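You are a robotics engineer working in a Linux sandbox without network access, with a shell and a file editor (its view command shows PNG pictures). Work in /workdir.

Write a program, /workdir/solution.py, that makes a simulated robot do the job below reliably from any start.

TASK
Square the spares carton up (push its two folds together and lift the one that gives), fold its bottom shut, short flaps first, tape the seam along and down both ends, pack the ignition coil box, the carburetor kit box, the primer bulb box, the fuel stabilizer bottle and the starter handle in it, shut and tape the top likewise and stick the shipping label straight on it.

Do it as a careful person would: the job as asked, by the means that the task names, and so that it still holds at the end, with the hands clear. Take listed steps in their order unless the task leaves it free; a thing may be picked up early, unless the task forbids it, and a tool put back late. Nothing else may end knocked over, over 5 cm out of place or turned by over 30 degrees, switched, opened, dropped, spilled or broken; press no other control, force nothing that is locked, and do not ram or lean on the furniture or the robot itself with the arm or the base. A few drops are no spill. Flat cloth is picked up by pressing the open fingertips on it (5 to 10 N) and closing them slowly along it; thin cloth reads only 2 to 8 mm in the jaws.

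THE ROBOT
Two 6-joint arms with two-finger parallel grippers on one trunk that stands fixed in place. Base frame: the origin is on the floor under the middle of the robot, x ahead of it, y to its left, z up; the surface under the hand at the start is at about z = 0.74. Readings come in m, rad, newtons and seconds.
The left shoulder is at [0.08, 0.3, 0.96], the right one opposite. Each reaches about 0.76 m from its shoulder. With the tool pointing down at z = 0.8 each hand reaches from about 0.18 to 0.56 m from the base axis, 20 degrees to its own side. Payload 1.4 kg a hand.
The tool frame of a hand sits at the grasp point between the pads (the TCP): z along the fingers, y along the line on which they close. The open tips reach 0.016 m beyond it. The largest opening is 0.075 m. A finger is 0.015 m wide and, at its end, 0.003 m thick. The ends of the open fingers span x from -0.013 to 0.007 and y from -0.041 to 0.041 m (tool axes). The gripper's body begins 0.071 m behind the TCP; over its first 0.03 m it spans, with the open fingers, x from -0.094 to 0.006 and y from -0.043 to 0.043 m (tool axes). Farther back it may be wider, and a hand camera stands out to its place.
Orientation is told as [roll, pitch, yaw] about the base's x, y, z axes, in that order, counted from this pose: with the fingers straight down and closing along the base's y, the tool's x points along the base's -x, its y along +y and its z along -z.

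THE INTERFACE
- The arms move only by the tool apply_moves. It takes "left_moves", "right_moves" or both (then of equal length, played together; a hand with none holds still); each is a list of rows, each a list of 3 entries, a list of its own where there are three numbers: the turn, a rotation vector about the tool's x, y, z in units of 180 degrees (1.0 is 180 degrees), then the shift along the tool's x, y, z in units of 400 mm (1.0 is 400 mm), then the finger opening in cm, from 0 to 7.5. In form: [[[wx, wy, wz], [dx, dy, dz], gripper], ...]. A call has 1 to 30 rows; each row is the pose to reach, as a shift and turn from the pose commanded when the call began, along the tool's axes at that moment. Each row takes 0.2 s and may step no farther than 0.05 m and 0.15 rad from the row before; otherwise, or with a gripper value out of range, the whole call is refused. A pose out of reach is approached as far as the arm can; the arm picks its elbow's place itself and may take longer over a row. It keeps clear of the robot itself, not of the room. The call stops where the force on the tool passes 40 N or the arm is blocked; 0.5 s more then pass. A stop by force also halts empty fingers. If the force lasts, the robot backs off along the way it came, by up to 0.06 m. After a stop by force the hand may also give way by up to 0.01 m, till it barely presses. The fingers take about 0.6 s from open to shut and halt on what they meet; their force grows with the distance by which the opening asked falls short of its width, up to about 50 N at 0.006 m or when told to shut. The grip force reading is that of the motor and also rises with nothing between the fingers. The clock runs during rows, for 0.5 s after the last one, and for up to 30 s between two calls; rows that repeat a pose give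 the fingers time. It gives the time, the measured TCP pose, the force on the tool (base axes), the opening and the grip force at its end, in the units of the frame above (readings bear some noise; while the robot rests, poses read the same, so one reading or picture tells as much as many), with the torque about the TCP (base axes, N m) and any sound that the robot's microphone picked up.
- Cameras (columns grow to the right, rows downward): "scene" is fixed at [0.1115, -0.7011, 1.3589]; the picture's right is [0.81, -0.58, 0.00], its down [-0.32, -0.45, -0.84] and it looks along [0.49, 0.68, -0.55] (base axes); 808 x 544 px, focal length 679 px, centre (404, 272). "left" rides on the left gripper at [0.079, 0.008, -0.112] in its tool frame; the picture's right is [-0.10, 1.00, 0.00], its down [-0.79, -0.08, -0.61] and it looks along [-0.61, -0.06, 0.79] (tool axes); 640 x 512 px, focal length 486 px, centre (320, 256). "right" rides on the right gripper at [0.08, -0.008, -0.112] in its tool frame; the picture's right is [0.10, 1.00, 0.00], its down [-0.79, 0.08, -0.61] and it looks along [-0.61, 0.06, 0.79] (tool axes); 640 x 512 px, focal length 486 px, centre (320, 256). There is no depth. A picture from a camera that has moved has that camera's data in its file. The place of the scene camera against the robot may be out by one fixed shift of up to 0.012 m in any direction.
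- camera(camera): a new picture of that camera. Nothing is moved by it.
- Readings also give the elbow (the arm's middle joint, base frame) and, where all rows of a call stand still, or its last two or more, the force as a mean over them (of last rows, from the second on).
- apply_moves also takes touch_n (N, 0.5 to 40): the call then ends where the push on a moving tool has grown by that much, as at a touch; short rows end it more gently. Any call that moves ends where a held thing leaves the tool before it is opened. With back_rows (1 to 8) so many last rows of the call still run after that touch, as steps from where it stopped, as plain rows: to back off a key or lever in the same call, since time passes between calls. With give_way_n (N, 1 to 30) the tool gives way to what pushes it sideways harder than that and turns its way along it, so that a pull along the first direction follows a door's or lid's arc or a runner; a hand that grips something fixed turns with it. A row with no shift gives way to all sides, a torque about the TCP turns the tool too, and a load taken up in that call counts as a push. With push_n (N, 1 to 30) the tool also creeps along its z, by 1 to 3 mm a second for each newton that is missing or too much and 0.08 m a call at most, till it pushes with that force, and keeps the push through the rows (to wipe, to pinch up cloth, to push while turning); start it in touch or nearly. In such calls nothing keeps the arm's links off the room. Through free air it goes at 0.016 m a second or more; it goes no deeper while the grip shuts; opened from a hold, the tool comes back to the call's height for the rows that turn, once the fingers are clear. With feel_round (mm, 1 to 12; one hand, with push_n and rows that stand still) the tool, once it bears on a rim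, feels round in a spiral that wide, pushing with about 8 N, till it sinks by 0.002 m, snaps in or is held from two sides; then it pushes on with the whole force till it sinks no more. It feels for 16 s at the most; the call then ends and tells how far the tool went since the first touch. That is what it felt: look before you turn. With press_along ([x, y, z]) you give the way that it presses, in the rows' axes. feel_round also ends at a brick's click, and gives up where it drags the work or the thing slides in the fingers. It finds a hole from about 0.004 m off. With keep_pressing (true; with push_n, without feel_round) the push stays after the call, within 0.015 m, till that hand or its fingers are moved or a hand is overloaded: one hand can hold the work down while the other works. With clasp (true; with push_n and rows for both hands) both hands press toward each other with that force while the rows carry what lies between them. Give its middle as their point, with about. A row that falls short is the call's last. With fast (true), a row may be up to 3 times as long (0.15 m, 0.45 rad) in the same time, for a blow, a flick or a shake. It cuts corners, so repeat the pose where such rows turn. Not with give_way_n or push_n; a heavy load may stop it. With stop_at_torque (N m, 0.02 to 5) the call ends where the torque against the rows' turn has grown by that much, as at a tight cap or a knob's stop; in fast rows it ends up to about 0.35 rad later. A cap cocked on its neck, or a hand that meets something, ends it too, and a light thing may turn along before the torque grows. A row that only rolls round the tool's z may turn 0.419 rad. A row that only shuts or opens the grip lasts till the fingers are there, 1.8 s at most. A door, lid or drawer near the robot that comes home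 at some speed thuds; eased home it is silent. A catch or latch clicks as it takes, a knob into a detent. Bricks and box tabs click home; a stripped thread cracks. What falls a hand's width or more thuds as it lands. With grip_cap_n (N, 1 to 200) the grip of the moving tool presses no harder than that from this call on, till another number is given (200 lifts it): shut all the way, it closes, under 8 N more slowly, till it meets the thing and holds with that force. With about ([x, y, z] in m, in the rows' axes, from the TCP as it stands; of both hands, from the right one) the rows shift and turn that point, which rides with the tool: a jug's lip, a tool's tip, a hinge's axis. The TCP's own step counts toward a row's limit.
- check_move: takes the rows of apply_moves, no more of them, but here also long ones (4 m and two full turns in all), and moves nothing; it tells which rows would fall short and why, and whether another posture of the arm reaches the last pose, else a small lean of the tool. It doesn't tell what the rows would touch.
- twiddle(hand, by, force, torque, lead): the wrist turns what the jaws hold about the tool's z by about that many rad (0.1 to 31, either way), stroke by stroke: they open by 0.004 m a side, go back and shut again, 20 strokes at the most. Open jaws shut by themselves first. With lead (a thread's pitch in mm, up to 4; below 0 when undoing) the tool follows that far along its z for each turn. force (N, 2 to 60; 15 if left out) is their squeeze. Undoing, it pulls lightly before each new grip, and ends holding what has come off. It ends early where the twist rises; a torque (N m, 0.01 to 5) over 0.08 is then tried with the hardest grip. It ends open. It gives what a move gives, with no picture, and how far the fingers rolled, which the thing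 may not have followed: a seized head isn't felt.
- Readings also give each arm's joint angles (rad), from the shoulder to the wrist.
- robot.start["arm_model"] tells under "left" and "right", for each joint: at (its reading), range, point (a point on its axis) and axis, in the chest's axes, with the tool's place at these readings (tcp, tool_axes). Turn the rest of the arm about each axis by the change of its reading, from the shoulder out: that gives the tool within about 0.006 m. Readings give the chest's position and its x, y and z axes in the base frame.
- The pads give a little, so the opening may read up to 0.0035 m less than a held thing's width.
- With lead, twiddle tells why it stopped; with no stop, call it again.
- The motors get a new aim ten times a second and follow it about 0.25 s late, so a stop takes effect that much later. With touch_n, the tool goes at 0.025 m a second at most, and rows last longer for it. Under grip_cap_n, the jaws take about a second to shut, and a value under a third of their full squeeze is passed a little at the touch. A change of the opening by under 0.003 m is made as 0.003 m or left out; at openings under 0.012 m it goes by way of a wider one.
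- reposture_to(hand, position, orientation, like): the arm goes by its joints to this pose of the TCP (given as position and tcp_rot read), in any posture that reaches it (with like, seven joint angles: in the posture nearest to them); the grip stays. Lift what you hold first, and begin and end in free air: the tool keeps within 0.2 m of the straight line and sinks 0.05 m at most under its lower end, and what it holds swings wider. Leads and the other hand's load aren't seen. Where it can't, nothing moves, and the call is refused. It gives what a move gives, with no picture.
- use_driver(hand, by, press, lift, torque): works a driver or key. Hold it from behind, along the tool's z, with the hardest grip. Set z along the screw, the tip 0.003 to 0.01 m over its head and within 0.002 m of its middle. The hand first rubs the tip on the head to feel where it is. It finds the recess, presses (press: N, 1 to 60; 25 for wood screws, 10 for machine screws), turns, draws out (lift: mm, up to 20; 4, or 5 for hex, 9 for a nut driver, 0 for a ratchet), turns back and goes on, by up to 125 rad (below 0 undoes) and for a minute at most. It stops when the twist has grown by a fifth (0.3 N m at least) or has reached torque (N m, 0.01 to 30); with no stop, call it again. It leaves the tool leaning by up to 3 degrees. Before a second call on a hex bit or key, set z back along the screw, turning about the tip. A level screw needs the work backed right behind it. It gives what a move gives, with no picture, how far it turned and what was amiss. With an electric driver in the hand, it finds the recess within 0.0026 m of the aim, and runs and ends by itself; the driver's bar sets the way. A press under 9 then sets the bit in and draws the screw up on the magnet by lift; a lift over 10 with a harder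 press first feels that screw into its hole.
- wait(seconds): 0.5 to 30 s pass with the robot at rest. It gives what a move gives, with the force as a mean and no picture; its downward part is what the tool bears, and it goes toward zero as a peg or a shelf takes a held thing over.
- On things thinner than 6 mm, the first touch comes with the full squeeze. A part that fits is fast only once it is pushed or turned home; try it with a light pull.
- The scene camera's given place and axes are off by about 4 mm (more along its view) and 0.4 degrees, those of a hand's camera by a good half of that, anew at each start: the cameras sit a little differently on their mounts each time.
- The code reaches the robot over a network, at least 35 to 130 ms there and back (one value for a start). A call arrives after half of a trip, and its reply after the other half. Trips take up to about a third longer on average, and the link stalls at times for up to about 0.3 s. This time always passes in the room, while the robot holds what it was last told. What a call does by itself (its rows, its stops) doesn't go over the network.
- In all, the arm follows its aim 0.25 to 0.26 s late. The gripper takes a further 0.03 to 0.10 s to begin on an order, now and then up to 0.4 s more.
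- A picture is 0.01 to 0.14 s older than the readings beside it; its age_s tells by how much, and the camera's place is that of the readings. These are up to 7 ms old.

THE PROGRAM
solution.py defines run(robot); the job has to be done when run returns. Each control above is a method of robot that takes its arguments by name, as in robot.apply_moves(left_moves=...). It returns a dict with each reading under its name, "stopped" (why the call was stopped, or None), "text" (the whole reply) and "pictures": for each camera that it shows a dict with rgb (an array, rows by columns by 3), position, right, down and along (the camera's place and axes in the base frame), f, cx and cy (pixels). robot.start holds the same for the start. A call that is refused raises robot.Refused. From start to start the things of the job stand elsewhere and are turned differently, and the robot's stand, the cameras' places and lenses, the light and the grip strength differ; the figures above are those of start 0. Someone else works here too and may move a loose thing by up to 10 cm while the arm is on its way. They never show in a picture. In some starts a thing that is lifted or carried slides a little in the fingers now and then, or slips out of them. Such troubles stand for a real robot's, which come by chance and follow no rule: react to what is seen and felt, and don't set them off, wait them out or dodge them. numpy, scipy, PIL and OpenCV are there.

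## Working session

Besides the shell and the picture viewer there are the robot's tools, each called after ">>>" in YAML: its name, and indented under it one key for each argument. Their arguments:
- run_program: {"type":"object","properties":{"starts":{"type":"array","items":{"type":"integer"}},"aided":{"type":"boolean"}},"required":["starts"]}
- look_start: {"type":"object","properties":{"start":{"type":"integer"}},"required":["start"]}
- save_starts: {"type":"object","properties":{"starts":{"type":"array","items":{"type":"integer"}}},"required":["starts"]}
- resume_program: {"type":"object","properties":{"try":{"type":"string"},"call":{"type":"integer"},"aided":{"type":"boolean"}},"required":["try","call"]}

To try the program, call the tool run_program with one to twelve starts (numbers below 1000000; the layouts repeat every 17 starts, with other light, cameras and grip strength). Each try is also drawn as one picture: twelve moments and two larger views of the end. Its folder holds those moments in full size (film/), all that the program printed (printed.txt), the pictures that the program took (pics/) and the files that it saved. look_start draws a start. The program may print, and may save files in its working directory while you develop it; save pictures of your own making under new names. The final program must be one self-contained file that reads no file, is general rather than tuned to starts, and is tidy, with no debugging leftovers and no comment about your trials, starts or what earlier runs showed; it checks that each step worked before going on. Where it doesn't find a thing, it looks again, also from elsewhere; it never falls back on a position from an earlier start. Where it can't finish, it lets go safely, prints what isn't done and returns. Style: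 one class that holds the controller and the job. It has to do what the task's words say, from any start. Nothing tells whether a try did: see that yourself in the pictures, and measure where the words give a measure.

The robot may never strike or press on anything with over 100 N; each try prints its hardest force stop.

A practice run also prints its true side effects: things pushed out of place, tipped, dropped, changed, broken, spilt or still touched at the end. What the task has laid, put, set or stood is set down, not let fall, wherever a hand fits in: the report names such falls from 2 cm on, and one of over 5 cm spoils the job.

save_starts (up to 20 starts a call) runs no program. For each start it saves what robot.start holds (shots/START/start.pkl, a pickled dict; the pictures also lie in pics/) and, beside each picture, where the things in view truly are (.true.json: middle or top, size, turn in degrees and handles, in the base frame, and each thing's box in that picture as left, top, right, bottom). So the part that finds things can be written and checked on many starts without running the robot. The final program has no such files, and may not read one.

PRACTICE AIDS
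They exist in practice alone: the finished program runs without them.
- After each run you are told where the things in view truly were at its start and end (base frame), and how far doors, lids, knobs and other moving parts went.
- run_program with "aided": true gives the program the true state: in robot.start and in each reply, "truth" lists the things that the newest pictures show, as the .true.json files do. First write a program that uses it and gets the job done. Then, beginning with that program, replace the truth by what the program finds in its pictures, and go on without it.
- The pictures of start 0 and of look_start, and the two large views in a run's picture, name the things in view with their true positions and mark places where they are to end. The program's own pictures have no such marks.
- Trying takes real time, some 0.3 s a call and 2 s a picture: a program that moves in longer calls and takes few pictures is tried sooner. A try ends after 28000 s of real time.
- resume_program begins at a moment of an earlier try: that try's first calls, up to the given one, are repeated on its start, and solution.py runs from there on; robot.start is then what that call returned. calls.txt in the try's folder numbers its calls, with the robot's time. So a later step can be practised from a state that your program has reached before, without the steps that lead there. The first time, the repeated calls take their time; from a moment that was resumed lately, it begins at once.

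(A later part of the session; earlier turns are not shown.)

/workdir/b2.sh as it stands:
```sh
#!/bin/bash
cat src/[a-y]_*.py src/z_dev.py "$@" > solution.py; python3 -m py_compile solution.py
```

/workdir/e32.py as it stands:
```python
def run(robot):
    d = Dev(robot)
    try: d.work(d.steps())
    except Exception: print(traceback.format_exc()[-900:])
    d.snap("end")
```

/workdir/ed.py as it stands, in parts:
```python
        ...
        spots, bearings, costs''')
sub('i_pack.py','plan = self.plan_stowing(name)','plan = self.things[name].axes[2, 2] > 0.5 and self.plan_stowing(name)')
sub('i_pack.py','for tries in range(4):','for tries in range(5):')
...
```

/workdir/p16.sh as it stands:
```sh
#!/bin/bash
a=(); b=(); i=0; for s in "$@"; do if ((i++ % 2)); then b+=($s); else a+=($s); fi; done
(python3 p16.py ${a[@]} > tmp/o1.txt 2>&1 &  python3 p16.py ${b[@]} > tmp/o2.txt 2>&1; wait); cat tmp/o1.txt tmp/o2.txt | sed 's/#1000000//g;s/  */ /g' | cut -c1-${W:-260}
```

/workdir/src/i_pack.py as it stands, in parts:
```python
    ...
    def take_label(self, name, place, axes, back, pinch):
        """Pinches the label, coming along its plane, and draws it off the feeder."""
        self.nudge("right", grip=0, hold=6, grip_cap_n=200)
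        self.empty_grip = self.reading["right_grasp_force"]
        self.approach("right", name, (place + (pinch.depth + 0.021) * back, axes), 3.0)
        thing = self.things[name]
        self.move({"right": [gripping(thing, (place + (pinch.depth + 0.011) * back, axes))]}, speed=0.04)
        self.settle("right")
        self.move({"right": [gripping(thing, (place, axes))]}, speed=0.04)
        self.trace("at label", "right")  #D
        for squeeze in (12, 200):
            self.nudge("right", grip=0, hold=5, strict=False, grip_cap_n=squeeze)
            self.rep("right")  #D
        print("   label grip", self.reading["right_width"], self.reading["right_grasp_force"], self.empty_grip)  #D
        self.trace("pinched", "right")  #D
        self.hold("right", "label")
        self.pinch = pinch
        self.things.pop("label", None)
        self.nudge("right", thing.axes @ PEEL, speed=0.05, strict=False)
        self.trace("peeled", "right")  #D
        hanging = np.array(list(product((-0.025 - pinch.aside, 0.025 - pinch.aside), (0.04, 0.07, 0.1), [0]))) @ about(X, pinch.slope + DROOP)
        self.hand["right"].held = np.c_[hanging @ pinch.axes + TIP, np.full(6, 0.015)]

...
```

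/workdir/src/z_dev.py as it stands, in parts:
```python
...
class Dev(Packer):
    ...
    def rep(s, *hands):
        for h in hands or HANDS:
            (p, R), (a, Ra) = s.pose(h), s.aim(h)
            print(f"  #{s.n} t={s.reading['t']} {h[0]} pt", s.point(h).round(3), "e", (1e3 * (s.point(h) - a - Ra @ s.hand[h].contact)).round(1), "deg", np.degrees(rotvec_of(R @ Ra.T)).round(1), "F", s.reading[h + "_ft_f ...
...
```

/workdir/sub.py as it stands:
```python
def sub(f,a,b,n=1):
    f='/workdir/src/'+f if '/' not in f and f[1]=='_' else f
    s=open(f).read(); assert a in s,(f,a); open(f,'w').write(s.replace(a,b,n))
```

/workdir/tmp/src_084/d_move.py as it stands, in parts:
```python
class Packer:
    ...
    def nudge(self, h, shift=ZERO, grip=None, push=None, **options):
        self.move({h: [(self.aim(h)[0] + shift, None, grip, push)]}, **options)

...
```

>>> resume_program:
  try: "084_start36"
  call: 815
  aided: true

```text
start 36: the program ran to its end; ended at 1436 s after 71 calls; force stops 0; side effects: none; picture: runs/088_start36/film.png
truly, at the start (base frame, m): ignition coil box middle [0.365, 0.322, 0.758], turned -30.0 degrees; spares carton inside top [0.332, 0.051, 0.818], turned -119.0 degrees; carburetor kit box middle [0.228, 0.222, 0.752], turned -22.0 degrees; primer bulb box middle [0.412, 0.462, 0.756], turned -153.0 degrees; fuel stabilizer bottle middle [0.477, 0.223, 0.753], turned -10.0 degrees; starter handle middle [0.542, 0.325, 0.75], turned 123.0 degrees; shipping label middle [0.432, -0.372, 0.815], turned -101.0 degrees; spares carton back bottom flap middle [0.22, -0.057, 0.751], turned to 0.0 degrees (shut 90.0, open 0.0); spares carton back wall middle [0.295, -0.1, 0.751], turned to 178.0 degrees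 (shut 90.0, open 0.0); spares carton front bottom flap middle [0.293, 0.073, 0.742], turned to 0.0 degrees (shut 90.0, open 0.0); spares carton left bottom flap middle [0.311, 0.097, 0.748], turned to 0.0 degrees (shut 90.0, open 0.0); spares carton right wall middle [0.28, -0.126, 0.744], turned to 2.0 degrees (shut 90.0, open 0.0); spares carton left wall middle [0.383, 0.057, 0.748], turned to 2.0 degrees (shut 90.0, open 0.0); spares carton back top flap middle [0.37, -0.142, 0.751], turned to 0.0 degrees (shut 90.0, open 0.0); spares carton right top flap middle [0.352, -0.167, 0.744], turned to -0.0 degrees (shut 90.0, open 0.0); spares carton front top flap middle [0.444, -0.012, 0.742], turned to 0.0 degrees (shut 90.0, open 0.0)
truly, at the end (base frame, m): spares carton middle [0.468, -0.013, 0.79], turned -102.0 degrees; shipping label middle [0.361, 0.007, 0.84], turned -12.0 degrees; red tape gun middle [0.311, -0.421, 0.769], turned 89.0 degrees; label feeder middle [0.457, -0.377, 0.777], turned -101.0 degrees; spares carton right wall middle [0.371, -0.104, 0.79], turned to 88.1 degrees (shut 90.0, open 0.0); spares carton right top flap middle [0.378, -0.066, 0.834], turned to 89.9 degrees (shut 90.0, open 0.0)
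truly, parts that move: spares carton back bottom flap turns from 90 (shut) to 0 (open) degrees: 0 at the start, -2.4 to 90.5 on the way, 90 at the end; spares carton back wall turns from 90 (shut) to 0 (open) degrees: 178 at the start, 45 to 178 on the way, 91.9 at the end; spares carton front bottom flap turns from 90 (shut) to 0 (open) degrees: 0 at the start, -2.9 to 90.4 on the way, 90 at the end; spares carton left bottom flap turns from 90 (shut) to 0 (open) degrees: 0 at the start, 0 to 153.5 on the way, 89.7 at the end; spares carton right wall turns from 90 (shut) to 0 (open) degrees: 2 at the start, 2 to 135 on the way, 88.1 at the end; spares carton left wall turns from 90 (shut) to 0 (open) degrees: 2 at the start, 2 to 135 on the way, 88.1 at the end; spares carton back top flap turns from 90 (shut) to 0 (open) degrees: 0 at the start, -1.5 to 90.3 on the way, 90.2 at the end; spares carton right top flap turns from 90 (shut) to 0 (open) degrees: -0 at the start, -81.7 to 144.7 on the way, 89.9 at the end
```

```bash
cd /workdir && cat runs/088_start36/log.txt | grep -v "label plan\| l pt" | cut -c1-170
```

```text
   carry [0.39 0.  ] -100 [-0.  0.  1.] 0.94
   find carton #829 -8 -6 -0 mm -2.2 deg sk 88/88 0.94 283 | 9 -3 -0 mm 74.0 deg sk 87/88 0.23 258
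   approach label f -8 -3 mm -0.0 deg -> -8 -3 mm -0.4 deg dz -0 0.97 148 []
== at label #837 at [0.398 0.001 0.79 ] x -101.5 z [0. 0. 1.] skew 88 bot [? ? 90 ?] top [90 90 90 90]
  #837 t=1350.1 r pt [ 0.381 -0.365  0.815] e [-0.6  1.   0.4] deg [ 0.3 -0.1 -0.2] F [-1.5, -1.2, 0.8] w 0.03 0.1
  #838 t=1353.4 r pt [ 0.38  -0.365  0.814] e [-1.4  0.9 -0.7] deg [0.4 0.3 0. ] F [-10.2, 0.2, 9.5] w 0.0083 24.2
  #839 t=1355.2 r pt [ 0.38  -0.365  0.814] e [-1.4  0.9 -0.7] deg [0.4 0.3 0. ] F [-10.5, 0.1, 8.0] w 0.0083 24.2
   label grip 0.0083 24.2 38.0
== pinched #841 at [0.398 0.001 0.79 ] x -101.5 z [0. 0. 1.] skew 88 bot [? ? 90 ?] top [90 90 90 90]
  #841 t=1355.2 r pt [ 0.38  -0.365  0.814] e [-1.4  0.9 -0.7] deg [0.4 0.3 0. ] F [-10.5, 0.1, 8.0] w 0.0083 24.2
== peeled #844 at [0.398 0.001 0.79 ] x -101.5 z [0. 0. 1.] skew 88 bot [? ? 90 ?] top [90 90 90 90]
  #844 t=1358.0 r pt [ 0.31  -0.352  0.868] e [-1.  -0.2 -0.7] deg [-0.2  0.2 -0.2] F [1.6, -0.4, -0.1] w 0.0 49.5
Trouble: the right hand found no free way
    at travel:1022 < lay_label:2183 < label:2213 < attempt:2263 #844
== trouble #845 at [0.398 0.001 0.79 ] x -101.5 z [0. 0. 1.] skew 88 bot [? ? 90 ?] top [90 90 90 90]
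   find carton #851 -9 -9 -0 mm -2.7 deg sk 88/88 0.90 160
== over spot #861 at [0.398 0.001 0.79 ] x -101.5 z [-0.  0.  1.] skew 88 bot [? ? 90 ?] top [90 90 90 90]
  #861 t=1375.7 r pt [ 0.359 -0.013  0.936] e [0.3 1.2 0.6] deg [ 0.1 -0.1  0.1] F [-0.1, 0.1, 0.1] w 0.0 50.2
== labelled #874 at [0.393 0.001 0.79 ] x -101.7 z [-0.  0.  1.] skew 88 bot [? ? 90 ?] top [90 89 90 89]
  #874 t=1416.5 r pt [ 0.271 -0.449  1.035] e [-1.8 -0.4 -2.2] deg [-0.1 -0.1 -0.3] F [-0.1, 0.0, -0.3] w 0.01 0.1
MARK labelling the carton call 874 t 1416.5 cpu 9
   find carton #879 -8 -6 -0 mm -2.3 deg sk 88/88 0.93 311
   label seen [-0.0035 -0.0008 -1.3654] 1.0 106 -12.0
MARK checking the label call 883 t 1429.5 cpu 10
== end #886 at [0.393 0.001 0.789] x -101.8 z [-0.  0.  1.] skew 88 bot [? ? ? ?] top [? 89 ? ?]
```

```bash
cd /workdir && python3 - <<'EOF'
from sub import sub
sub('i_pack.py','''        for squeeze in (12, 200):
            self.nudge("right", grip=0, hold=5, strict=False, grip_cap_n=squeeze)
            self.rep("right")  #D
''','''        self.nudge("right", grip=0, hold=5, strict=False, grip_cap_n=200)
''')
EOF
for f in runs/07[2-5]_*/log.txt runs/084_*/log.txt; do grep -H -A3 "held thing left" $f | grep -v "==" | tr '\n' ' ' | sed 's/runs\/[0-9_a-z]*\/log.txt-//g; s/the commanded pose is now the measured one//g; s/the held thing left the tool//g; s/ < attempt:[0-9]*//g; s/check_holds:[0-9]* < //g; s/play:[0-9]* < //g; s/  */ /g' | cut -c6-330 | grep . ; done
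```

```text
073_start1/log.txt: STOP 416 ['stopped in row 4 (left hand): ; '] Trouble: the carburetor kit box has slipped out of the left hand at move:807 < nudge:824 #416 
073_start10/log.txt: STOP 92 ['stopped in row 14 (left hand): ; '] Trouble: the starter handle has slipped out of the left hand at travel:982 < put:1301 #92 
073_start6/log.txt: STOP 529 ['stopped in row 5 (left hand): ; '] Trouble: the fuel stabilizer bottle has slipped out of the left hand at travel:982 < put:1301 #529 
073_start8/log.txt: STOP 698 ['heard: thud, thud', 'stopped in row 11 (left hand): ; '] Trouble: the starter handle has slipped out of the left hand at travel:982 < put:1301 #698 
074_start10/log.txt: STOP 157 ['stopped in row 4 (left hand): ; '] Trouble: the fuel stabilizer bottle has slipped out of the left hand at move:825 < nudge:842 #157 
074_start14/log.txt: STOP 351 ['heard: thud', 'stopped in row 24 (right hand): ; '] Trouble: the tape gun has slipped out of the right hand at travel:1000 < put:1329 #351 -- runs/074_start14/log.txt: STOP 379 ['heard: thud', 'stopped in row 28 (right hand): ; '] Trouble: the tape gun has slipped out of the right hand at tra
074_start16/log.txt: STOP 639 ['stopped in row 4 (right hand): ; '] Trouble: the tape gun has slipped out of the right hand at move:825 < nudge:842 #639 
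074_start6/log.txt: STOP 457 ['stopped in row 3 (left hand): ; '] runs/074_start6/log.txt:Trouble: stopped in row 3 (left hand): ; at move:826 < put:1335 < transfer:1374 < bring:1529 < pack:2028 #457 Trouble: the fuel stabilizer bottle has slipped out of the left hand -- runs/074_start6/log.txt: STOP 486 ['heard: thud', 'st
075_start17/log.txt: STOP 89 ['stopped in row 4 (left hand): ; '] Trouble: the starter handle has slipped out of the left hand at move:838 < nudge:855 #89 
084_start32/log.txt: STOP 736 ['stopped in row 4 (right hand): ; '] runs/084_start32/log.txt:Trouble: stopped in row 4 (right hand): ; at move:846 < nudge:862 < take:1352 < transfer:1406 < pack:2080 #736 Trouble: the ignition coil box has slipped out of the right hand -- runs/084_start32/log.txt: STOP 965 ['stopped in row 1
```

```bash
cd /workdir && ./b2.sh e32.py && ./p16.sh 3 >/dev/null 2>&1; tail -3 tmp/fake3.txt | cut -c1-150; ./b2.sh e32.py; rm -rf tmp/src_089; cp -r src tmp/src_089
```

```text
   label grip 0.0003 0 0
MARK labelling the carton call 1000000 t 880.9 cpu 31
MARK checking the label call 1000000 t 880.9 cpu 31
```

>>> run_program:
  starts: [40,43,44,46,47,49,50,51,53,56,58,66]
  aided: true

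```text
start 40: the program ran to its end; ended at 1315 s after 834 calls; force stops 0; side effects: none; picture: runs/089_start40/film.png
truly, at the start (base frame, m): ignition coil box middle [0.446, 0.342, 0.758], turned -116.0 degrees; spares carton inside top [0.281, 0.025, 0.818], turned -25.0 degrees; carburetor kit box middle [0.558, 0.472, 0.752], turned 178.0 degrees; primer bulb box middle [0.427, 0.484, 0.756], turned -119.0 degrees; fuel stabilizer bottle middle [0.583, 0.268, 0.753], turned -17.0 degrees; starter handle middle [0.315, 0.428, 0.75], turned 33.0 degrees; shipping label middle [0.442, -0.318, 0.815], turned -112.0 degrees; spares carton left bottom flap middle [0.237, 0.001, 0.748], turned to 0.0 degrees (shut 90.0, open 0.0); spares carton front bottom flap middle [0.263, -0.015, 0.742], turned to 0.0 degrees (shut 90.0, open 0.0); spares carton left wall middle [0.271, 0.076, 0.748], turned to 2.0 degrees (shut 90.0, open 0.0); spares carton back bottom flap middle [0.399, -0.078, 0.751], turned to 0.0 degrees (shut 90.0, open 0.0); spares carton back wall middle [0.435, 0.001, 0.751], turned to 178.0 degrees (shut 90.0, open 0.0); spares carton right bottom flap middle [0.428, -0.087, 0.744], turned to -0.0 degrees (shut 90.0, open 0.0); spares carton left top flap middle [0.306, 0.151, 0.748], turned to 0.0 degrees (shut 90.0, open 0.0); spares carton front top flap middle [0.335, 0.142, 0.742], turned to 0.0 degrees (shut 90.0, open 0.0); spares carton back top flap middle [0.471, 0.079, 0.751], turned to 0.0 degrees (shut 90.0, open 0.0)
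truly, at the end (base frame, m): spares carton middle [0.333, 0.057, 0.79], turned 42.0 degrees; shipping label middle [0.369, 0.028, 0.84], turned -48.0 degrees; red tape gun middle [0.287, -0.412, 0.769], turned 89.0 degrees; label feeder middle [0.466, -0.328, 0.777], turned -112.0 degrees
truly, parts that move: spares carton left bottom flap turns from 90 (shut) to 0 (open) degrees: 0 at the start, 0 to 153.5 on the way, 89.7 at the end; spares carton front bottom flap turns from 90 (shut) to 0 (open) degrees: 0 at the start, 0 to 90.5 on the way, 90 at the end; spares carton left wall turns from 90 (shut) to 0 (open) degrees: 2 at the start, 2 to 135 on the way, 88.8 at the end; spares carton back bottom flap turns from 90 (shut) to 0 (open) degrees: 0 at the start, 0 to 90.5 on the way, 90 at the end; spares carton back wall turns from 90 (shut) to 0 (open) degrees: 178 at the start, 45 to 178 on the way, 91.2 at the end; spares carton right bottom flap turns from 90 (shut) to 0 (open) degrees: -0 at the start, -0.1 to 153.8 on the way, 89.7 at the end; spares carton left top flap turns from 90 (shut) to 0 (open) degrees: 0 at the start, -78.3 to 142.1 on the way, 90 at the end; spares carton front top flap turns from 90 (shut) to 0 (open) degrees: 0 at the start, 0 to 90.3 on the way, 90.3 at the end

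start 43: the program ran to its end; ended at 1974 s after 1272 calls; force stops 0; side effects: none; picture: runs/089_start43/film.png
truly, at the start (base frame, m): spares carton middle [0.494, 0.106, 0.742], turned -120.0 degrees; ignition coil box middle [0.692, 0.197, 0.758], turned -58.0 degrees; spares carton inside top [0.457, 0.127, 0.818], turned -120.0 degrees; carburetor kit box middle [0.557, 0.508, 0.752], turned 56.0 degrees; primer bulb box middle [0.731, 0.374, 0.756], turned -136.0 degrees; fuel stabilizer bottle middle [0.702, 0.518, 0.753], turned 102.0 degrees; starter handle middle [0.551, 0.4, 0.75], turned -60.0 degrees; shipping label middle [0.657, -0.282, 0.815], turned -77.0 degrees; spares carton right bottom flap middle [0.332, -0.009, 0.744], turned to -0.0 degrees (shut 90.0, open 0.0); spares carton back bottom flap middle [0.344, 0.019, 0.751], turned to 0.0 degrees (shut 90.0, open 0.0); spares carton right wall middle [0.403, -0.05, 0.744], turned to 2.0 degrees (shut 90.0, open 0.0); spares carton back wall middle [0.418, -0.024, 0.751], turned to 178.0 degrees (shut 90.0, open 0.0); spares carton back top flap middle [0.493, -0.067, 0.751], turned to 0.0 degrees (shut 90.0, open 0.0); spares carton front bottom flap middle [0.419, 0.149, 0.742], turned to 0.0 degrees (shut 90.0, open 0.0); spares carton left bottom flap middle [0.437, 0.173, 0.748], turned to 0.0 degrees (shut 90.0, open 0.0); spares carton left wall middle [0.509, 0.132, 0.748], turned to 2.0 degrees (shut 90.0, open 0.0)
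truly, at the end (base frame, m): spares carton middle [0.467, -0.003, 0.79], turned -92.0 degrees; primer bulb box middle [0.43, -0.001, 0.789], turned 88.0 degrees; shipping label middle [0.657, -0.282, 0.815], turned -77.0 degrees; red tape gun middle [0.495, -0.375, 0.769], turned 92.0 degrees; spares carton left wall middle [0.394, 0.105, 0.79], turned to 89.3 degrees (shut 90.0, open 0.0); spares carton right wall middle [0.387, -0.109, 0.79], turned to 89.3 degrees (shut 90.0, open 0.0); spares carton left top flap middle [0.393, 0.068, 0.841], turned to 79.4 degrees (shut 90.0, open 0.0)
truly, parts that move: spares carton right bottom flap turns from 90 (shut) to 0 (open) degrees: -0 at the start, -0 to 153.3 on the way, 89.7 at the end; spares carton back bottom flap turns from 90 (shut) to 0 (open) degrees: 0 at the start, 0 to 90.6 on the way, 90 at the end; spares carton right wall turns from 90 (shut) to 0 (open) degrees: 2 at the start, 2 to 133.9 on the way, 89.3 at the end; spares carton back wall turns from 90 (shut) to 0 (open) degrees: 178 at the start, 46.1 to 178 on the way, 90.7 at the end; spares carton back top flap turns from 90 (shut) to 0 (open) degrees: 0 at the start, -0.2 to 23.2 on the way, 9.9 at the end; spares carton front bottom flap turns from 90 (shut) to 0 (open) degrees: 0 at the start, 0 to 90.6 on the way, 90 at the end; spares carton left bottom flap turns from 90 (shut) to 0 (open) degrees: 0 at the start, 0 to 156.5 on the way, 89.7 at the end; spares carton left wall turns from 90 (shut) to 0 (open) degrees: 2 at the start, 2 to 133.9 on the way, 89.3 at the end

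start 44: the program ran to its end; ended at 1431 s after 925 calls; force stops 0; side effects: none; picture: runs/089_start44/film.png
truly, at the start (base frame, m): spares carton middle [0.324, 0.02, 0.742], turned -77.0 degrees; ignition coil box middle [0.505, 0.271, 0.758], turned -173.0 degrees; spares carton inside top [0.283, 0.01, 0.818], turned -77.0 degrees; carburetor kit box middle [0.61, 0.449, 0.752], turned 174.0 degrees; primer bulb box middle [0.407, 0.209, 0.756], turned -81.0 degrees; fuel stabilizer bottle middle [0.523, 0.159, 0.753], turned -35.0 degrees; starter handle middle [0.384, 0.299, 0.75], turned -179.0 degrees; shipping label middle [0.56, -0.419, 0.815], turned -53.0 degrees; spares carton front bottom flap middle [0.24, 0.0, 0.742], turned to 0.0 degrees (shut 90.0, open 0.0); spares carton left bottom flap middle [0.237, 0.031, 0.748], turned to 0.0 degrees (shut 90.0, open 0.0); spares carton back bottom flap middle [0.273, -0.146, 0.751], turned to 0.0 degrees (shut 90.0, open 0.0); spares carton left wall middle [0.317, 0.049, 0.748], turned to 2.0 degrees (shut 90.0, open 0.0); spares carton back wall middle [0.357, -0.127, 0.751], turned to 178.0 degrees (shut 90.0, open 0.0); spares carton right bottom flap middle [0.283, -0.174, 0.744], turned to -0.0 degrees (shut 90.0, open 0.0); spares carton right wall middle [0.364, -0.156, 0.744], turned to 2.0 degrees (shut 90.0, open 0.0); spares carton front top flap middle [0.408, 0.039, 0.742], turned to 0.0 degrees (shut 90.0, open 0.0)
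truly, at the end (base frame, m): spares carton middle [0.472, -0.009, 0.79], turned -101.0 degrees; shipping label middle [0.372, 0.011, 0.84], turned -12.0 degrees; red tape gun middle [0.353, -0.415, 0.769], turned 89.0 degrees; label feeder middle [0.581, -0.403, 0.777], turned -53.0 degrees; spares carton right wall middle [0.375, -0.101, 0.79], turned to 88.3 degrees (shut 90.0, open 0.0)
truly, parts that move: spares carton front bottom flap turns from 90 (shut) to 0 (open) degrees: 0 at the start, 0 to 90.4 on the way, 90.1 at the end; spares carton left bottom flap turns from 90 (shut) to 0 (open) degrees: 0 at the start, 0 to 156.4 on the way, 89.7 at the end; spares carton back bottom flap turns from 90 (shut) to 0 (open) degrees: 0 at the start, -0.9 to 90.3 on the way, 90 at the end; spares carton left wall turns from 90 (shut) to 0 (open) degrees: 2 at the start, 2 to 135 on the way, 88.3 at the end; spares carton back wall turns from 90 (shut) to 0 (open) degrees: 178 at the start, 45 to 178 on the way, 91.7 at the end; spares carton right bottom flap turns from 90 (shut) to 0 (open) degrees: -0 at the start, -0 to 147 on the way, 89.7 at the end; spares carton right wall turns from 90 (shut) to 0 (open) degrees: 2 at the start, 2 to 135 on the way, 88.3 at the end; spares carton front top flap turns from 90 (shut) to 0 (open) degrees: 0 at the start, -0.1 to 90.3 on the way, 90.2 at the end

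start 46: the program ran to its end; ended at 2069 s after 1184 calls; force stops 0; side effects: none; picture: runs/089_start46/film.png
truly, at the start (base frame, m): spares carton middle [0.388, 0.091, 0.742], turned -83.0 degrees; ignition coil box middle [0.239, 0.435, 0.758], turned -26.0 degrees; spares carton inside top [0.346, 0.087, 0.818], turned -83.0 degrees; carburetor kit box middle [0.579, 0.285, 0.752], turned -11.0 degrees; primer bulb box middle [0.475, 0.264, 0.756], turned 150.0 degrees; fuel stabilizer bottle middle [0.408, 0.419, 0.753], turned 40.0 degrees; starter handle middle [0.286, 0.279, 0.75], turned -57.0 degrees; shipping label middle [0.423, -0.383, 0.815], turned -61.0 degrees; spares carton back bottom flap middle [0.319, -0.067, 0.751], turned to 0.0 degrees (shut 90.0, open 0.0); spares carton front bottom flap middle [0.302, 0.082, 0.742], turned to 0.0 degrees (shut 90.0, open 0.0); spares carton back wall middle [0.405, -0.057, 0.751], turned to 178.0 degrees (shut 90.0, open 0.0); spares carton left bottom flap middle [0.303, 0.112, 0.748], turned to 0.0 degrees (shut 90.0, open 0.0); spares carton left wall middle [0.384, 0.121, 0.748], turned to 2.0 degrees (shut 90.0, open 0.0); spares carton back top flap middle [0.491, -0.048, 0.751], turned to 0.0 degrees (shut 90.0, open 0.0); spares carton front top flap middle [0.474, 0.101, 0.742], turned to 0.0 degrees (shut 90.0, open 0.0); spares carton left top flap middle [0.466, 0.131, 0.748], turned to 0.0 degrees (shut 90.0, open 0.0)
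truly, at the end (base frame, m): spares carton middle [0.466, 0.004, 0.79], turned -89.0 degrees; ignition coil box middle [0.239, 0.435, 0.758], turned -26.0 degrees; carburetor kit box middle [0.579, 0.285, 0.752], turned -11.0 degrees; primer bulb box middle [0.614, 0.403, 0.756], turned -170.0 degrees; fuel stabilizer bottle middle [0.408, 0.419, 0.753], turned 40.0 degrees; starter handle middle [0.513, 0.385, 0.75], turned -80.0 degrees; shipping label middle [0.423, -0.383, 0.815], turned -61.0 degrees; red tape gun middle [0.249, -0.332, 0.769], turned 93.0 degrees; label feeder middle [0.446, -0.371, 0.777], turned -61.0 degrees; spares carton left top flap middle [0.387, 0.106, 0.873], turned to 1.4 degrees (shut 90.0, open 0.0); spares carton right top flap middle [0.391, -0.106, 0.873], turned to 1.4 degrees (shut 90.0, open 0.0)
truly, parts that move: spares carton back bottom flap turns from 90 (shut) to 0 (open) degrees: 0 at the start, 0 to 90.5 on the way, 89.8 at the end; spares carton front bottom flap turns from 90 (shut) to 0 (open) degrees: 0 at the start, 0 to 90.4 on the way, 89.9 at the end; spares carton back wall turns from 90 (shut) to 0 (open) degrees: 178 at the start, 45 to 178 on the way, 92.2 at the end; spares carton left bottom flap turns from 90 (shut) to 0 (open) degrees: 0 at the start, 0 to 150.7 on the way, 89.7 at the end; spares carton left wall turns from 90 (shut) to 0 (open) degrees: 2 at the start, 2 to 135 on the way, 87.8 at the end; spares carton back top flap turns from 90 (shut) to 0 (open) degrees: 0 at the start, -1.3 to 2.7 on the way, -0.4 at the end; spares carton front top flap turns from 90 (shut) to 0 (open) degrees: 0 at the start, -0.2 to 3.9 on the way, -0.1 at the end; spares carton left top flap turns from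 90 (shut) to 0 (open) degrees: 0 at the start, 0 to 10.6 on the way, 1.4 at the end

start 47: the program ran to its end; ended at 1477 s after 927 calls; force stops 1, the hardest at 40 N; side effects: none; picture: runs/089_start47/film.png
truly, at the start (base frame, m): spares carton middle [0.284, 0.11, 0.742], turned -81.0 degrees; ignition coil box middle [0.455, 0.232, 0.758], turned -61.0 degrees; spares carton inside top [0.242, 0.104, 0.818], turned -81.0 degrees; carburetor kit box middle [0.508, 0.401, 0.752], turned -146.0 degrees; primer bulb box middle [0.655, 0.314, 0.756], turned 81.0 degrees; fuel stabilizer bottle middle [0.545, -0.009, 0.753], turned -105.0 degrees; starter handle middle [0.375, 0.38, 0.75], turned -84.0 degrees; shipping label middle [0.466, -0.295, 0.815], turned -100.0 degrees; red tape gun middle [0.288, -0.43, 0.769], turned 88.0 degrees; label feeder middle [0.491, -0.3, 0.777], turned -100.0 degrees; spares carton left wall middle [0.279, 0.14, 0.748], turned to 2.0 degrees (shut 90.0, open 0.0); spares carton left top flap middle [0.36, 0.154, 0.748], turned to 0.0 degrees (shut 90.0, open 0.0); spares carton left bottom flap middle [0.198, 0.127, 0.748], turned to 0.0 degrees (shut 90.0, open 0.0); spares carton front top flap middle [0.369, 0.125, 0.742], turned to 0.0 degrees (shut 90.0, open 0.0); spares carton front bottom flap middle [0.199, 0.096, 0.742], turned to 0.0 degrees (shut 90.0, open 0.0); spares carton right bottom flap middle [0.232, -0.081, 0.744], turned to -0.0 degrees (shut 90.0, open 0.0)
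truly, at the end (base frame, m): spares carton middle [0.46, -0.007, 0.79], turned -100.0 degrees; shipping label middle [0.356, 0.012, 0.84], turned -12.0 degrees; red tape gun middle [0.282, -0.429, 0.769], turned 86.0 degrees; label feeder middle [0.491, -0.3, 0.777], turned -100.0 degrees; spares carton right wall middle [0.366, -0.101, 0.79], turned to 88.6 degrees (shut 90.0, open 0.0); spares carton right top flap middle [0.372, -0.063, 0.834], turned to 90.0 degrees (shut 90.0, open 0.0)
truly, parts that move: spares carton left wall turns from 90 (shut) to 0 (open) degrees: 2 at the start, 2 to 135 on the way, 88.6 at the end; spares carton left top flap turns from 90 (shut) to 0 (open) degrees: 0 at the start, -81.6 to 142 on the way, 90 at the end; spares carton left bottom flap turns from 90 (shut) to 0 (open) degrees: 0 at the start, 0 to 157.3 on the way, 89.7 at the end; spares carton front top flap turns from 90 (shut) to 0 (open) degrees: 0 at the start, -0.2 to 90.3 on the way, 90.2 at the end; spares carton front bottom flap turns from 90 (shut) to 0 (open) degrees: 0 at the start, 0 to 90.5 on the way, 90.2 at the end; spares carton right bottom flap turns from 90 (shut) to 0 (open) degrees: -0 at the start, -0 to 149.9 on the way, 89.7 at the end; spares carton right wall turns from 90 (shut) to 0 (open) degrees: 2 at the start, 2 to 135 on the way, 88.6 at the end; spares carton back bottom flap turns from 90 (shut) to 0 (open) degrees: 0 at the start, 0 to 90.4 on the way, 90.3 at the end

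start 49: the program ran to its end; ended at 1591 s after 969 calls; force stops 0; side effects: none; picture: runs/089_start49/film.png
truly, at the start (base frame, m): spares carton middle [0.301, -0.247, 0.742], turned -125.0 degrees; ignition coil box middle [0.477, -0.168, 0.758], turned 41.0 degrees; spares carton inside top [0.266, -0.223, 0.818], turned -125.0 degrees; carburetor kit box middle [0.6, -0.028, 0.752], turned 48.0 degrees; primer bulb box middle [0.513, 0.047, 0.756], turned 43.0 degrees; fuel stabilizer bottle middle [0.357, 0.067, 0.753], turned -119.0 degrees; starter handle middle [0.368, -0.039, 0.75], turned 42.0 degrees; shipping label middle [0.053, -0.526, 0.815], turned -157.0 degrees; spares carton back wall middle [0.216, -0.37, 0.751], turned to 178.0 degrees (shut 90.0, open 0.0); spares carton back top flap middle [0.287, -0.419, 0.751], turned to 0.0 degrees (shut 90.0, open 0.0); spares carton left wall middle [0.318, -0.222, 0.748], turned to 2.0 degrees (shut 90.0, open 0.0); spares carton front top flap middle [0.372, -0.296, 0.742], turned to 0.0 degrees (shut 90.0, open 0.0); spares carton back bottom flap middle [0.145, -0.321, 0.751], turned to 0.0 degrees (shut 90.0, open 0.0); spares carton left top flap middle [0.386, -0.269, 0.748], turned to 0.0 degrees (shut 90.0, open 0.0); spares carton front bottom flap middle [0.23, -0.198, 0.742], turned to 0.0 degrees (shut 90.0, open 0.0); spares carton left bottom flap middle [0.25, -0.175, 0.748], turned to 0.0 degrees (shut 90.0, open 0.0)
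truly, at the end (base frame, m): spares carton middle [0.464, 0.0, 0.79], turned -91.0 degrees; ignition coil box middle [0.358, -0.003, 0.765], turned 90.0 degrees; spares carton inside top [0.387, 0.001, 0.748], turned -91.0 degrees; carburetor kit box middle [0.417, -0.047, 0.759], turned 85.0 degrees; primer bulb box middle [0.422, -0.003, 0.788], turned 91.0 degrees; fuel stabilizer bottle middle [0.42, 0.044, 0.76], turned -90.0 degrees; starter handle middle [0.168, -0.558, 0.76], turned -49.0 degrees; shipping label middle [0.053, -0.526, 0.815], turned -157.0 degrees; leaflet middle [0.487, -0.474, 0.873], turned -139.0 degrees; label feeder middle [0.063, -0.55, 0.777], turned -157.0 degrees; spares carton left top flap middle [0.389, 0.134, 0.861], turned to -45.7 degrees (shut 90.0, open 0.0); spares carton right top flap middle [0.386, -0.135, 0.86], turned to -48.0 degrees (shut 90.0, open 0.0); spares carton left wall middle [0.389, 0.107, 0.79], turned to 89.1 degrees (shut 90.0, open 0.0)
truly, parts that move: spares carton back wall turns from 90 (shut) to 0 (open) degrees: 178 at the start, 45 to 178 on the way, 90.9 at the end; spares carton back top flap turns from 90 (shut) to 0 (open) degrees: 0 at the start, -0.6 to 2 on the way, 0.4 at the end; spares carton left wall turns from 90 (shut) to 0 (open) degrees: 2 at the start, 2 to 135 on the way, 89.1 at the end; spares carton front top flap turns from 90 (shut) to 0 (open) degrees: 0 at the start, -0.4 to 1.6 on the way, 1.2 at the end; spares carton back bottom flap turns from 90 (shut) to 0 (open) degrees: 0 at the start, -1.6 to 90.4 on the way, 90.2 at the end; spares carton left top flap turns from 90 (shut) to 0 (open) degrees: 0 at the start, -81.1 to 1.1 on the way, -45.7 at the end;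 spares carton front bottom flap turns from 90 (shut) to 0 (open) degrees: 0 at the start, -2.2 to 90.4 on the way, 90.2 at the end; spares carton left bottom flap turns from 90 (shut) to 0 (open) degrees: 0 at the start, 0 to 147.7 on the way, 89.9 at the end

start 50: the program ran to its end; ended at 1473 s after 904 calls; force stops 0; side effects: none; picture: runs/089_start50/film.png
truly, at the start (base frame, m): spares carton middle [0.335, 0.103, 0.742], turned -83.0 degrees; ignition coil box middle [0.621, 0.263, 0.758], turned -125.0 degrees; spares carton inside top [0.293, 0.097, 0.818], turned -83.0 degrees; carburetor kit box middle [0.327, 0.469, 0.752], turned 43.0 degrees; primer bulb box middle [0.5, 0.223, 0.756], turned -19.0 degrees; fuel stabilizer bottle middle [0.627, 0.386, 0.753], turned -25.0 degrees; starter handle middle [0.385, 0.354, 0.75], turned -42.0 degrees; shipping label middle [0.633, -0.361, 0.815], turned -97.0 degrees; spares carton back bottom flap middle [0.267, -0.057, 0.751], turned to 0.0 degrees (shut 90.0, open 0.0); spares carton back wall middle [0.352, -0.046, 0.751], turned to 178.0 degrees (shut 90.0, open 0.0); spares carton right bottom flap middle [0.274, -0.086, 0.744], turned to -0.0 degrees (shut 90.0, open 0.0); spares carton front bottom flap middle [0.249, 0.092, 0.742], turned to 0.0 degrees (shut 90.0, open 0.0); spares carton left bottom flap middle [0.249, 0.123, 0.748], turned to 0.0 degrees (shut 90.0, open 0.0); spares carton right wall middle [0.356, -0.076, 0.744], turned to 2.0 degrees (shut 90.0, open 0.0); spares carton left wall middle [0.331, 0.132, 0.748], turned to 2.0 degrees (shut 90.0, open 0.0); spares carton back top flap middle [0.438, -0.036, 0.751], turned to 0.0 degrees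 (shut 90.0, open 0.0)
truly, at the end (base frame, m): spares carton middle [0.459, -0.009, 0.79], turned -99.0 degrees; shipping label middle [0.358, 0.013, 0.84], turned -9.0 degrees; red tape gun middle [0.407, -0.424, 0.769], turned 95.0 degrees; spares carton right wall middle [0.367, -0.101, 0.79], turned to 91.4 degrees (shut 90.0, open 0.0)
truly, parts that move: spares carton back bottom flap turns from 90 (shut) to 0 (open) degrees: 0 at the start, -0.5 to 90.4 on the way, 90 at the end; spares carton back wall turns from 90 (shut) to 0 (open) degrees: 178 at the start, 45 to 178 on the way, 88.6 at the end; spares carton right bottom flap turns from 90 (shut) to 0 (open) degrees: -0 at the start, -0 to 151.8 on the way, 89.7 at the end; spares carton front bottom flap turns from 90 (shut) to 0 (open) degrees: 0 at the start, -0.4 to 90.4 on the way, 90 at the end; spares carton left bottom flap turns from 90 (shut) to 0 (open) degrees: 0 at the start, 0 to 152 on the way, 89.7 at the end; spares carton right wall turns from 90 (shut) to 0 (open) degrees: 2 at the start, 2 to 135 on the way, 91.4 at the end; spares carton left wall turns from 90 (shut) to 0 (open) degrees: 2 at the start, 2 to 135 on the way, 91.4 at the end; spares carton back top flap turns from 90 (shut) to 0 (open) degrees: 0 at the start, -0.5 to 90.3 on the way, 90.3 at the end

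start 51: the program ran to its end; ended at 1446 s after 927 calls; force stops 0; side effects: none; picture: runs/089_start51/film.png
truly, at the start (base frame, m): spares carton middle [0.35, 0.036, 0.742], turned 2.0 degrees; ignition coil box middle [0.581, 0.358, 0.758], turned 4.0 degrees; spares carton inside top [0.352, -0.007, 0.818], turned 2.0 degrees; carburetor kit box middle [0.345, 0.229, 0.752], turned 122.0 degrees; primer bulb box middle [0.476, 0.298, 0.756], turned -134.0 degrees; fuel stabilizer bottle middle [0.307, 0.458, 0.753], turned 176.0 degrees; starter handle middle [0.248, 0.343, 0.75], turned -90.0 degrees; shipping label middle [0.534, -0.339, 0.815], turned -63.0 degrees; spares carton left bottom flap middle [0.323, -0.048, 0.748], turned to 0.0 degrees (shut 90.0, open 0.0); spares carton left wall middle [0.32, 0.034, 0.748], turned to 2.0 degrees (shut 90.0, open 0.0); spares carton front bottom flap middle [0.353, -0.051, 0.742], turned to 0.0 degrees (shut 90.0, open 0.0); spares carton left top flap middle [0.317, 0.117, 0.748], turned to 0.0 degrees (shut 90.0, open 0.0); spares carton front top flap middle [0.347, 0.122, 0.742], turned to 0.0 degrees (shut 90.0, open 0.0); spares carton back bottom flap middle [0.503, -0.045, 0.751], turned to 0.0 degrees (shut 90.0, open 0.0); spares carton back wall middle [0.5, 0.041, 0.751], turned to 178.0 degrees (shut 90.0, open 0.0); red tape gun middle [0.359, -0.298, 0.769], turned 86.0 degrees
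truly, at the end (base frame, m): spares carton middle [0.469, -0.001, 0.79], turned -101.0 degrees; shipping label middle [0.366, 0.023, 0.84], turned -13.0 degrees; red tape gun middle [0.366, -0.296, 0.769], turned 85.0 degrees; label feeder middle [0.557, -0.327, 0.777], turned -63.0 degrees; spares carton left wall middle [0.415, 0.118, 0.79], turned to 89.4 degrees (shut 90.0, open 0.0); spares carton left top flap middle [0.408, 0.08, 0.834], turned to 89.9 degrees (shut 90.0, open 0.0)
truly, parts that move: spares carton left bottom flap turns from 90 (shut) to 0 (open) degrees: 0 at the start, 0 to 157.6 on the way, 89.7 at the end; spares carton left wall turns from 90 (shut) to 0 (open) degrees: 2 at the start, 2 to 135 on the way, 89.4 at the end; spares carton front bottom flap turns from 90 (shut) to 0 (open) degrees: 0 at the start, -1.2 to 90.6 on the way, 90 at the end; spares carton left top flap turns from 90 (shut) to 0 (open) degrees: 0 at the start, -80.2 to 142 on the way, 89.9 at the end; spares carton front top flap turns from 90 (shut) to 0 (open) degrees: 0 at the start, -0.2 to 90.3 on the way, 90.2 at the end; spares carton back bottom flap turns from 90 (shut) to 0 (open) degrees: 0 at the start, -0.3 to 90.6 on the way, 90 at the end; spares carton back wall turns from 90 (shut) to 0 (open) degrees: 178 at the start, 45 to 178 on the way, 90.6 at the end; spares carton back top flap turns from 90 (shut) to 0 (open) degrees: 0 at the start, -0.6 to 90.3 on the way, 90.3 at the end

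start 53: the program ran to its end; ended at 1450 s after 907 calls; force stops 0; side effects: none; picture: runs/089_start53/film.png
truly, at the start (base frame, m): ignition coil box middle [0.365, 0.322, 0.758], turned -30.0 degrees; spares carton inside top [0.332, 0.051, 0.818], turned -119.0 degrees; primer bulb box middle [0.412, 0.462, 0.756], turned -153.0 degrees; fuel stabilizer bottle middle [0.477, 0.223, 0.753], turned -10.0 degrees; starter handle middle [0.542, 0.325, 0.75], turned 123.0 degrees; shipping label middle [0.432, -0.372, 0.815], turned -101.0 degrees; red tape gun middle [0.309, -0.423, 0.769], turned 90.0 degrees; label feeder middle [0.457, -0.377, 0.777], turned -101.0 degrees; spares carton right top flap middle [0.352, -0.167, 0.744], turned to -0.0 degrees (shut 90.0, open 0.0); spares carton back top flap middle [0.37, -0.142, 0.751], turned to 0.0 degrees (shut 90.0, open 0.0); spares carton right wall middle [0.28, -0.126, 0.744], turned to 2.0 degrees (shut 90.0, open 0.0); spares carton back wall middle [0.295, -0.1, 0.751], turned to 178.0 degrees (shut 90.0, open 0.0); spares carton back bottom flap middle [0.22, -0.057, 0.751], turned to 0.0 degrees (shut 90.0, open 0.0)
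truly, at the end (base frame, m): spares carton middle [0.47, -0.013, 0.79], turned -101.0 degrees; shipping label middle [0.361, 0.006, 0.84], turned -11.0 degrees; red tape gun middle [0.306, -0.415, 0.769], turned 90.0 degrees; label feeder middle [0.456, -0.377, 0.777], turned -101.0 degrees; spares carton right wall middle [0.373, -0.105, 0.79], turned to 88.1 degrees (shut 90.0, open 0.0)
truly, parts that move: spares carton right top flap turns from 90 (shut) to 0 (open) degrees: -0 at the start, -75.4 to 143.8 on the way, 89.9 at the end; spares carton back top flap turns from 90 (shut) to 0 (open) degrees: 0 at the start, -2 to 90.3 on the way, 90.2 at the end; spares carton right wall turns from 90 (shut) to 0 (open) degrees: 2 at the start, 2 to 135 on the way, 88.1 at the end; spares carton back wall turns from 90 (shut) to 0 (open) degrees: 178 at the start, 45 to 178 on the way, 91.9 at the end; spares carton back bottom flap turns from 90 (shut) to 0 (open) degrees: 0 at the start, 0 to 90.4 on the way, 90 at the end; spares carton left bottom flap turns from 90 (shut) to 0 (open) degrees: 0 at the start, 0 to 151 on the way, 89.7 at the end; spares carton front bottom flap turns from 90 (shut) to 0 (open) degrees: 0 at the start, 0 to 90.4 on the way, 90.1 at the end; spares carton left wall turns from 90 (shut) to 0 (open) degrees: 2 at the start, 2 to 135 on the way, 88.1 at the end

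start 56: the program ran to its end; ended at 1471 s after 931 calls; force stops 1, the hardest at 40 N; side effects: none; picture: runs/089_start56/film.png
truly, at the start (base frame, m): spares carton middle [0.417, 0.002, 0.742], turned -97.0 degrees; ignition coil box middle [0.59, 0.006, 0.758], turned 93.0 degrees; spares carton inside top [0.375, 0.007, 0.818], turned -97.0 degrees; carburetor kit box middle [0.466, 0.411, 0.752], turned 36.0 degrees; primer bulb box middle [0.552, 0.189, 0.756], turned -59.0 degrees; fuel stabilizer bottle middle [0.445, 0.216, 0.753], turned -170.0 degrees; starter handle middle [0.311, 0.276, 0.75], turned 52.0 degrees; shipping label middle [0.534, -0.302, 0.815], turned -93.0 degrees; red tape gun middle [0.347, -0.401, 0.769], turned 80.0 degrees; spares carton left bottom flap middle [0.339, 0.042, 0.748], turned to 0.0 degrees (shut 90.0, open 0.0); spares carton left wall middle [0.421, 0.032, 0.748], turned to 2.0 degrees (shut 90.0, open 0.0); spares carton front bottom flap middle [0.332, 0.013, 0.742], turned to 0.0 degrees (shut 90.0, open 0.0); spares carton left top flap middle [0.503, 0.021, 0.748], turned to 0.0 degrees (shut 90.0, open 0.0); spares carton front top flap middle [0.503, -0.009, 0.742], turned to 0.0 degrees (shut 90.0, open 0.0); spares carton right bottom flap middle [0.312, -0.166, 0.744], turned to -0.0 degrees (shut 90.0, open 0.0); spares carton right wall middle [0.394, -0.177, 0.744], turned to 2.0 degrees (shut 90.0, open 0.0)
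truly, at the end (base frame, m): spares carton middle [0.448, 0.001, 0.79], turned -98.0 degrees; shipping label middle [0.354, 0.018, 0.84], turned -9.0 degrees; red tape gun middle [0.349, -0.401, 0.769], turned 78.0 degrees; label feeder middle [0.56, -0.303, 0.777], turned -93.0 degrees; spares carton right wall middle [0.356, -0.096, 0.79], turned to 88.0 degrees (shut 90.0, open 0.0); spares carton right top flap middle [0.361, -0.058, 0.834], turned to 90.0 degrees (shut 90.0, open 0.0)
truly, parts that move: spares carton left bottom flap turns from 90 (shut) to 0 (open) degrees: 0 at the start, 0 to 156.8 on the way, 89.7 at the end; spares carton left wall turns from 90 (shut) to 0 (open) degrees: 2 at the start, 2 to 134.4 on the way, 88 at the end; spares carton front bottom flap turns from 90 (shut) to 0 (open) degrees: 0 at the start, -1.5 to 90.5 on the way, 90.2 at the end; spares carton left top flap turns from 90 (shut) to 0 (open) degrees: 0 at the start, -77 to 142 on the way, 90 at the end; spares carton front top flap turns from 90 (shut) to 0 (open) degrees: 0 at the start, -0.5 to 90.3 on the way, 90.2 at the end; spares carton right bottom flap turns from 90 (shut) to 0 (open) degrees: -0 at the start, -0 to 156.5 on the way, 89.7 at the end; spares carton right wall turns from 90 (shut) to 0 (open) degrees: 2 at the start, 2 to 134.4 on the way, 88 at the end; spares carton back bottom flap turns from 90 (shut) to 0 (open) degrees: 0 at the start, -1.3 to 90.4 on the way, 90 at the end

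start 58: the program ran to its end; ended at 1336 s after 854 calls; force stops 0; side effects: none; picture: runs/089_start58/film.png
truly, at the start (base frame, m): spares carton middle [0.425, 0.12, 0.742], turned -67.0 degrees; ignition coil box middle [0.522, 0.35, 0.758], turned -41.0 degrees; spares carton inside top [0.387, 0.103, 0.818], turned -67.0 degrees; carburetor kit box middle [0.628, 0.495, 0.752], turned -71.0 degrees; primer bulb box middle [0.259, 0.448, 0.756], turned -3.0 degrees; fuel stabilizer bottle middle [0.606, 0.164, 0.753], turned 30.0 degrees; starter handle middle [0.284, 0.272, 0.75], turned 120.0 degrees; shipping label middle [0.538, -0.285, 0.815], turned -128.0 degrees; spares carton front bottom flap middle [0.346, 0.086, 0.742], turned to 0.0 degrees (shut 90.0, open 0.0); spares carton left bottom flap middle [0.338, 0.115, 0.748], turned to 0.0 degrees (shut 90.0, open 0.0); spares carton back bottom flap middle [0.404, -0.052, 0.751], turned to 0.0 degrees (shut 90.0, open 0.0); spares carton left wall middle [0.414, 0.147, 0.748], turned to 2.0 degrees (shut 90.0, open 0.0); spares carton back wall middle [0.484, -0.018, 0.751], turned to 178.0 degrees (shut 90.0, open 0.0); spares carton left top flap middle [0.49, 0.18, 0.748], turned to 0.0 degrees (shut 90.0, open 0.0); spares carton front top flap middle [0.505, 0.153, 0.742], turned to 0.0 degrees (shut 90.0, open 0.0); spares carton back top flap middle [0.563, 0.015, 0.751], turned to 0.0 degrees (shut 90.0, open 0.0)
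truly, at the end (base frame, m): spares carton middle [0.347, 0.078, 0.79], turned 30.0 degrees; shipping label middle [0.377, 0.034, 0.84], turned -61.0 degrees; red tape gun middle [0.34, -0.319, 0.769], turned 101.0 degrees; label feeder middle [0.558, -0.301, 0.777], turned -128.0 degrees
truly, parts that move: spares carton front bottom flap turns from 90 (shut) to 0 (open) degrees: 0 at the start, 0 to 90.5 on the way, 90 at the end; spares carton left bottom flap turns from 90 (shut) to 0 (open) degrees: 0 at the start, 0 to 154.9 on the way, 89.7 at the end; spares carton back bottom flap turns from 90 (shut) to 0 (open) degrees: 0 at the start, 0 to 90.4 on the way, 90 at the end; spares carton left wall turns from 90 (shut) to 0 (open) degrees: 2 at the start, 2 to 135 on the way, 88.8 at the end; spares carton back wall turns from 90 (shut) to 0 (open) degrees: 178 at the start, 45 to 178 on the way, 91.2 at the end; spares carton left top flap turns from 90 (shut) to 0 (open) degrees: 0 at the start, -84.4 to 142 on the way, 90 at the end; spares carton front top flap turns from 90 (shut) to 0 (open) degrees: 0 at the start, -0.3 to 90.3 on the way, 90.3 at the end; spares carton back top flap turns from 90 (shut) to 0 (open) degrees: 0 at the start, -2.1 to 90.3 on the way, 90.2 at the end

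start 66: the program ran to its end; ended at 2843 s after 1775 calls; force stops 0; side effects: none; picture: runs/089_start66/film.png
truly, at the start (base frame, m): spares carton middle [0.301, -0.247, 0.742], turned -125.0 degrees; ignition coil box middle [0.477, -0.168, 0.758], turned 41.0 degrees; spares carton inside top [0.266, -0.223, 0.818], turned -125.0 degrees; carburetor kit box middle [0.6, -0.028, 0.752], turned 48.0 degrees; primer bulb box middle [0.513, 0.047, 0.756], turned 43.0 degrees; fuel stabilizer bottle middle [0.357, 0.067, 0.753], turned -119.0 degrees; starter handle middle [0.368, -0.039, 0.75], turned 42.0 degrees; shipping label middle [0.053, -0.526, 0.815], turned -157.0 degrees; spares carton back wall middle [0.216, -0.37, 0.751], turned to 178.0 degrees (shut 90.0, open 0.0); spares carton left wall middle [0.318, -0.222, 0.748], turned to 2.0 degrees (shut 90.0, open 0.0); spares carton back top flap middle [0.287, -0.419, 0.751], turned to 0.0 degrees (shut 90.0, open 0.0); spares carton front top flap middle [0.372, -0.296, 0.742], turned to 0.0 degrees (shut 90.0, open 0.0); spares carton left top flap middle [0.386, -0.269, 0.748], turned to 0.0 degrees (shut 90.0, open 0.0); spares carton back bottom flap middle [0.145, -0.321, 0.751], turned to 0.0 degrees (shut 90.0, open 0.0); spares carton front bottom flap middle [0.23, -0.198, 0.742], turned to 0.0 degrees (shut 90.0, open 0.0); spares carton left bottom flap middle [0.25, -0.175, 0.748], turned to 0.0 degrees (shut 90.0, open 0.0)
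truly, at the end (base frame, m): spares carton middle [0.343, 0.079, 0.79], turned 28.0 degrees; shipping label middle [0.405, -0.015, 0.84], turned -79.0 degrees; leaflet middle [0.493, -0.463, 0.873], turned -139.0 degrees; label feeder middle [0.063, -0.55, 0.777], turned -157.0 degrees
truly, parts that move: spares carton back wall turns from 90 (shut) to 0 (open) degrees: 178 at the start, 45 to 178 on the way, 89.4 at the end; spares carton left wall turns from 90 (shut) to 0 (open) degrees: 2 at the start, 2 to 135 on the way, 90.6 at the end; spares carton back top flap turns from 90 (shut) to 0 (open) degrees: 0 at the start, -0.9 to 90.4 on the way, 90.3 at the end; spares carton front top flap turns from 90 (shut) to 0 (open) degrees: 0 at the start, -0.1 to 90.3 on the way, 90.1 at the end; spares carton left top flap turns from 90 (shut) to 0 (open) degrees: 0 at the start, -83.6 to 142 on the way, 90 at the end; spares carton back bottom flap turns from 90 (shut) to 0 (open) degrees: 0 at the start, 0 to 90.6 on the way, 90 at the end; spares carton front bottom flap turns from 90 (shut) to 0 (open) degrees: 0 at the start, 0 to 90.5 on the way, 90 at the end; spares carton left bottom flap turns from 90 (shut) to 0 (open) degrees: 0 at the start, -0.8 to 157.4 on the way, 89.7 at the end
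```

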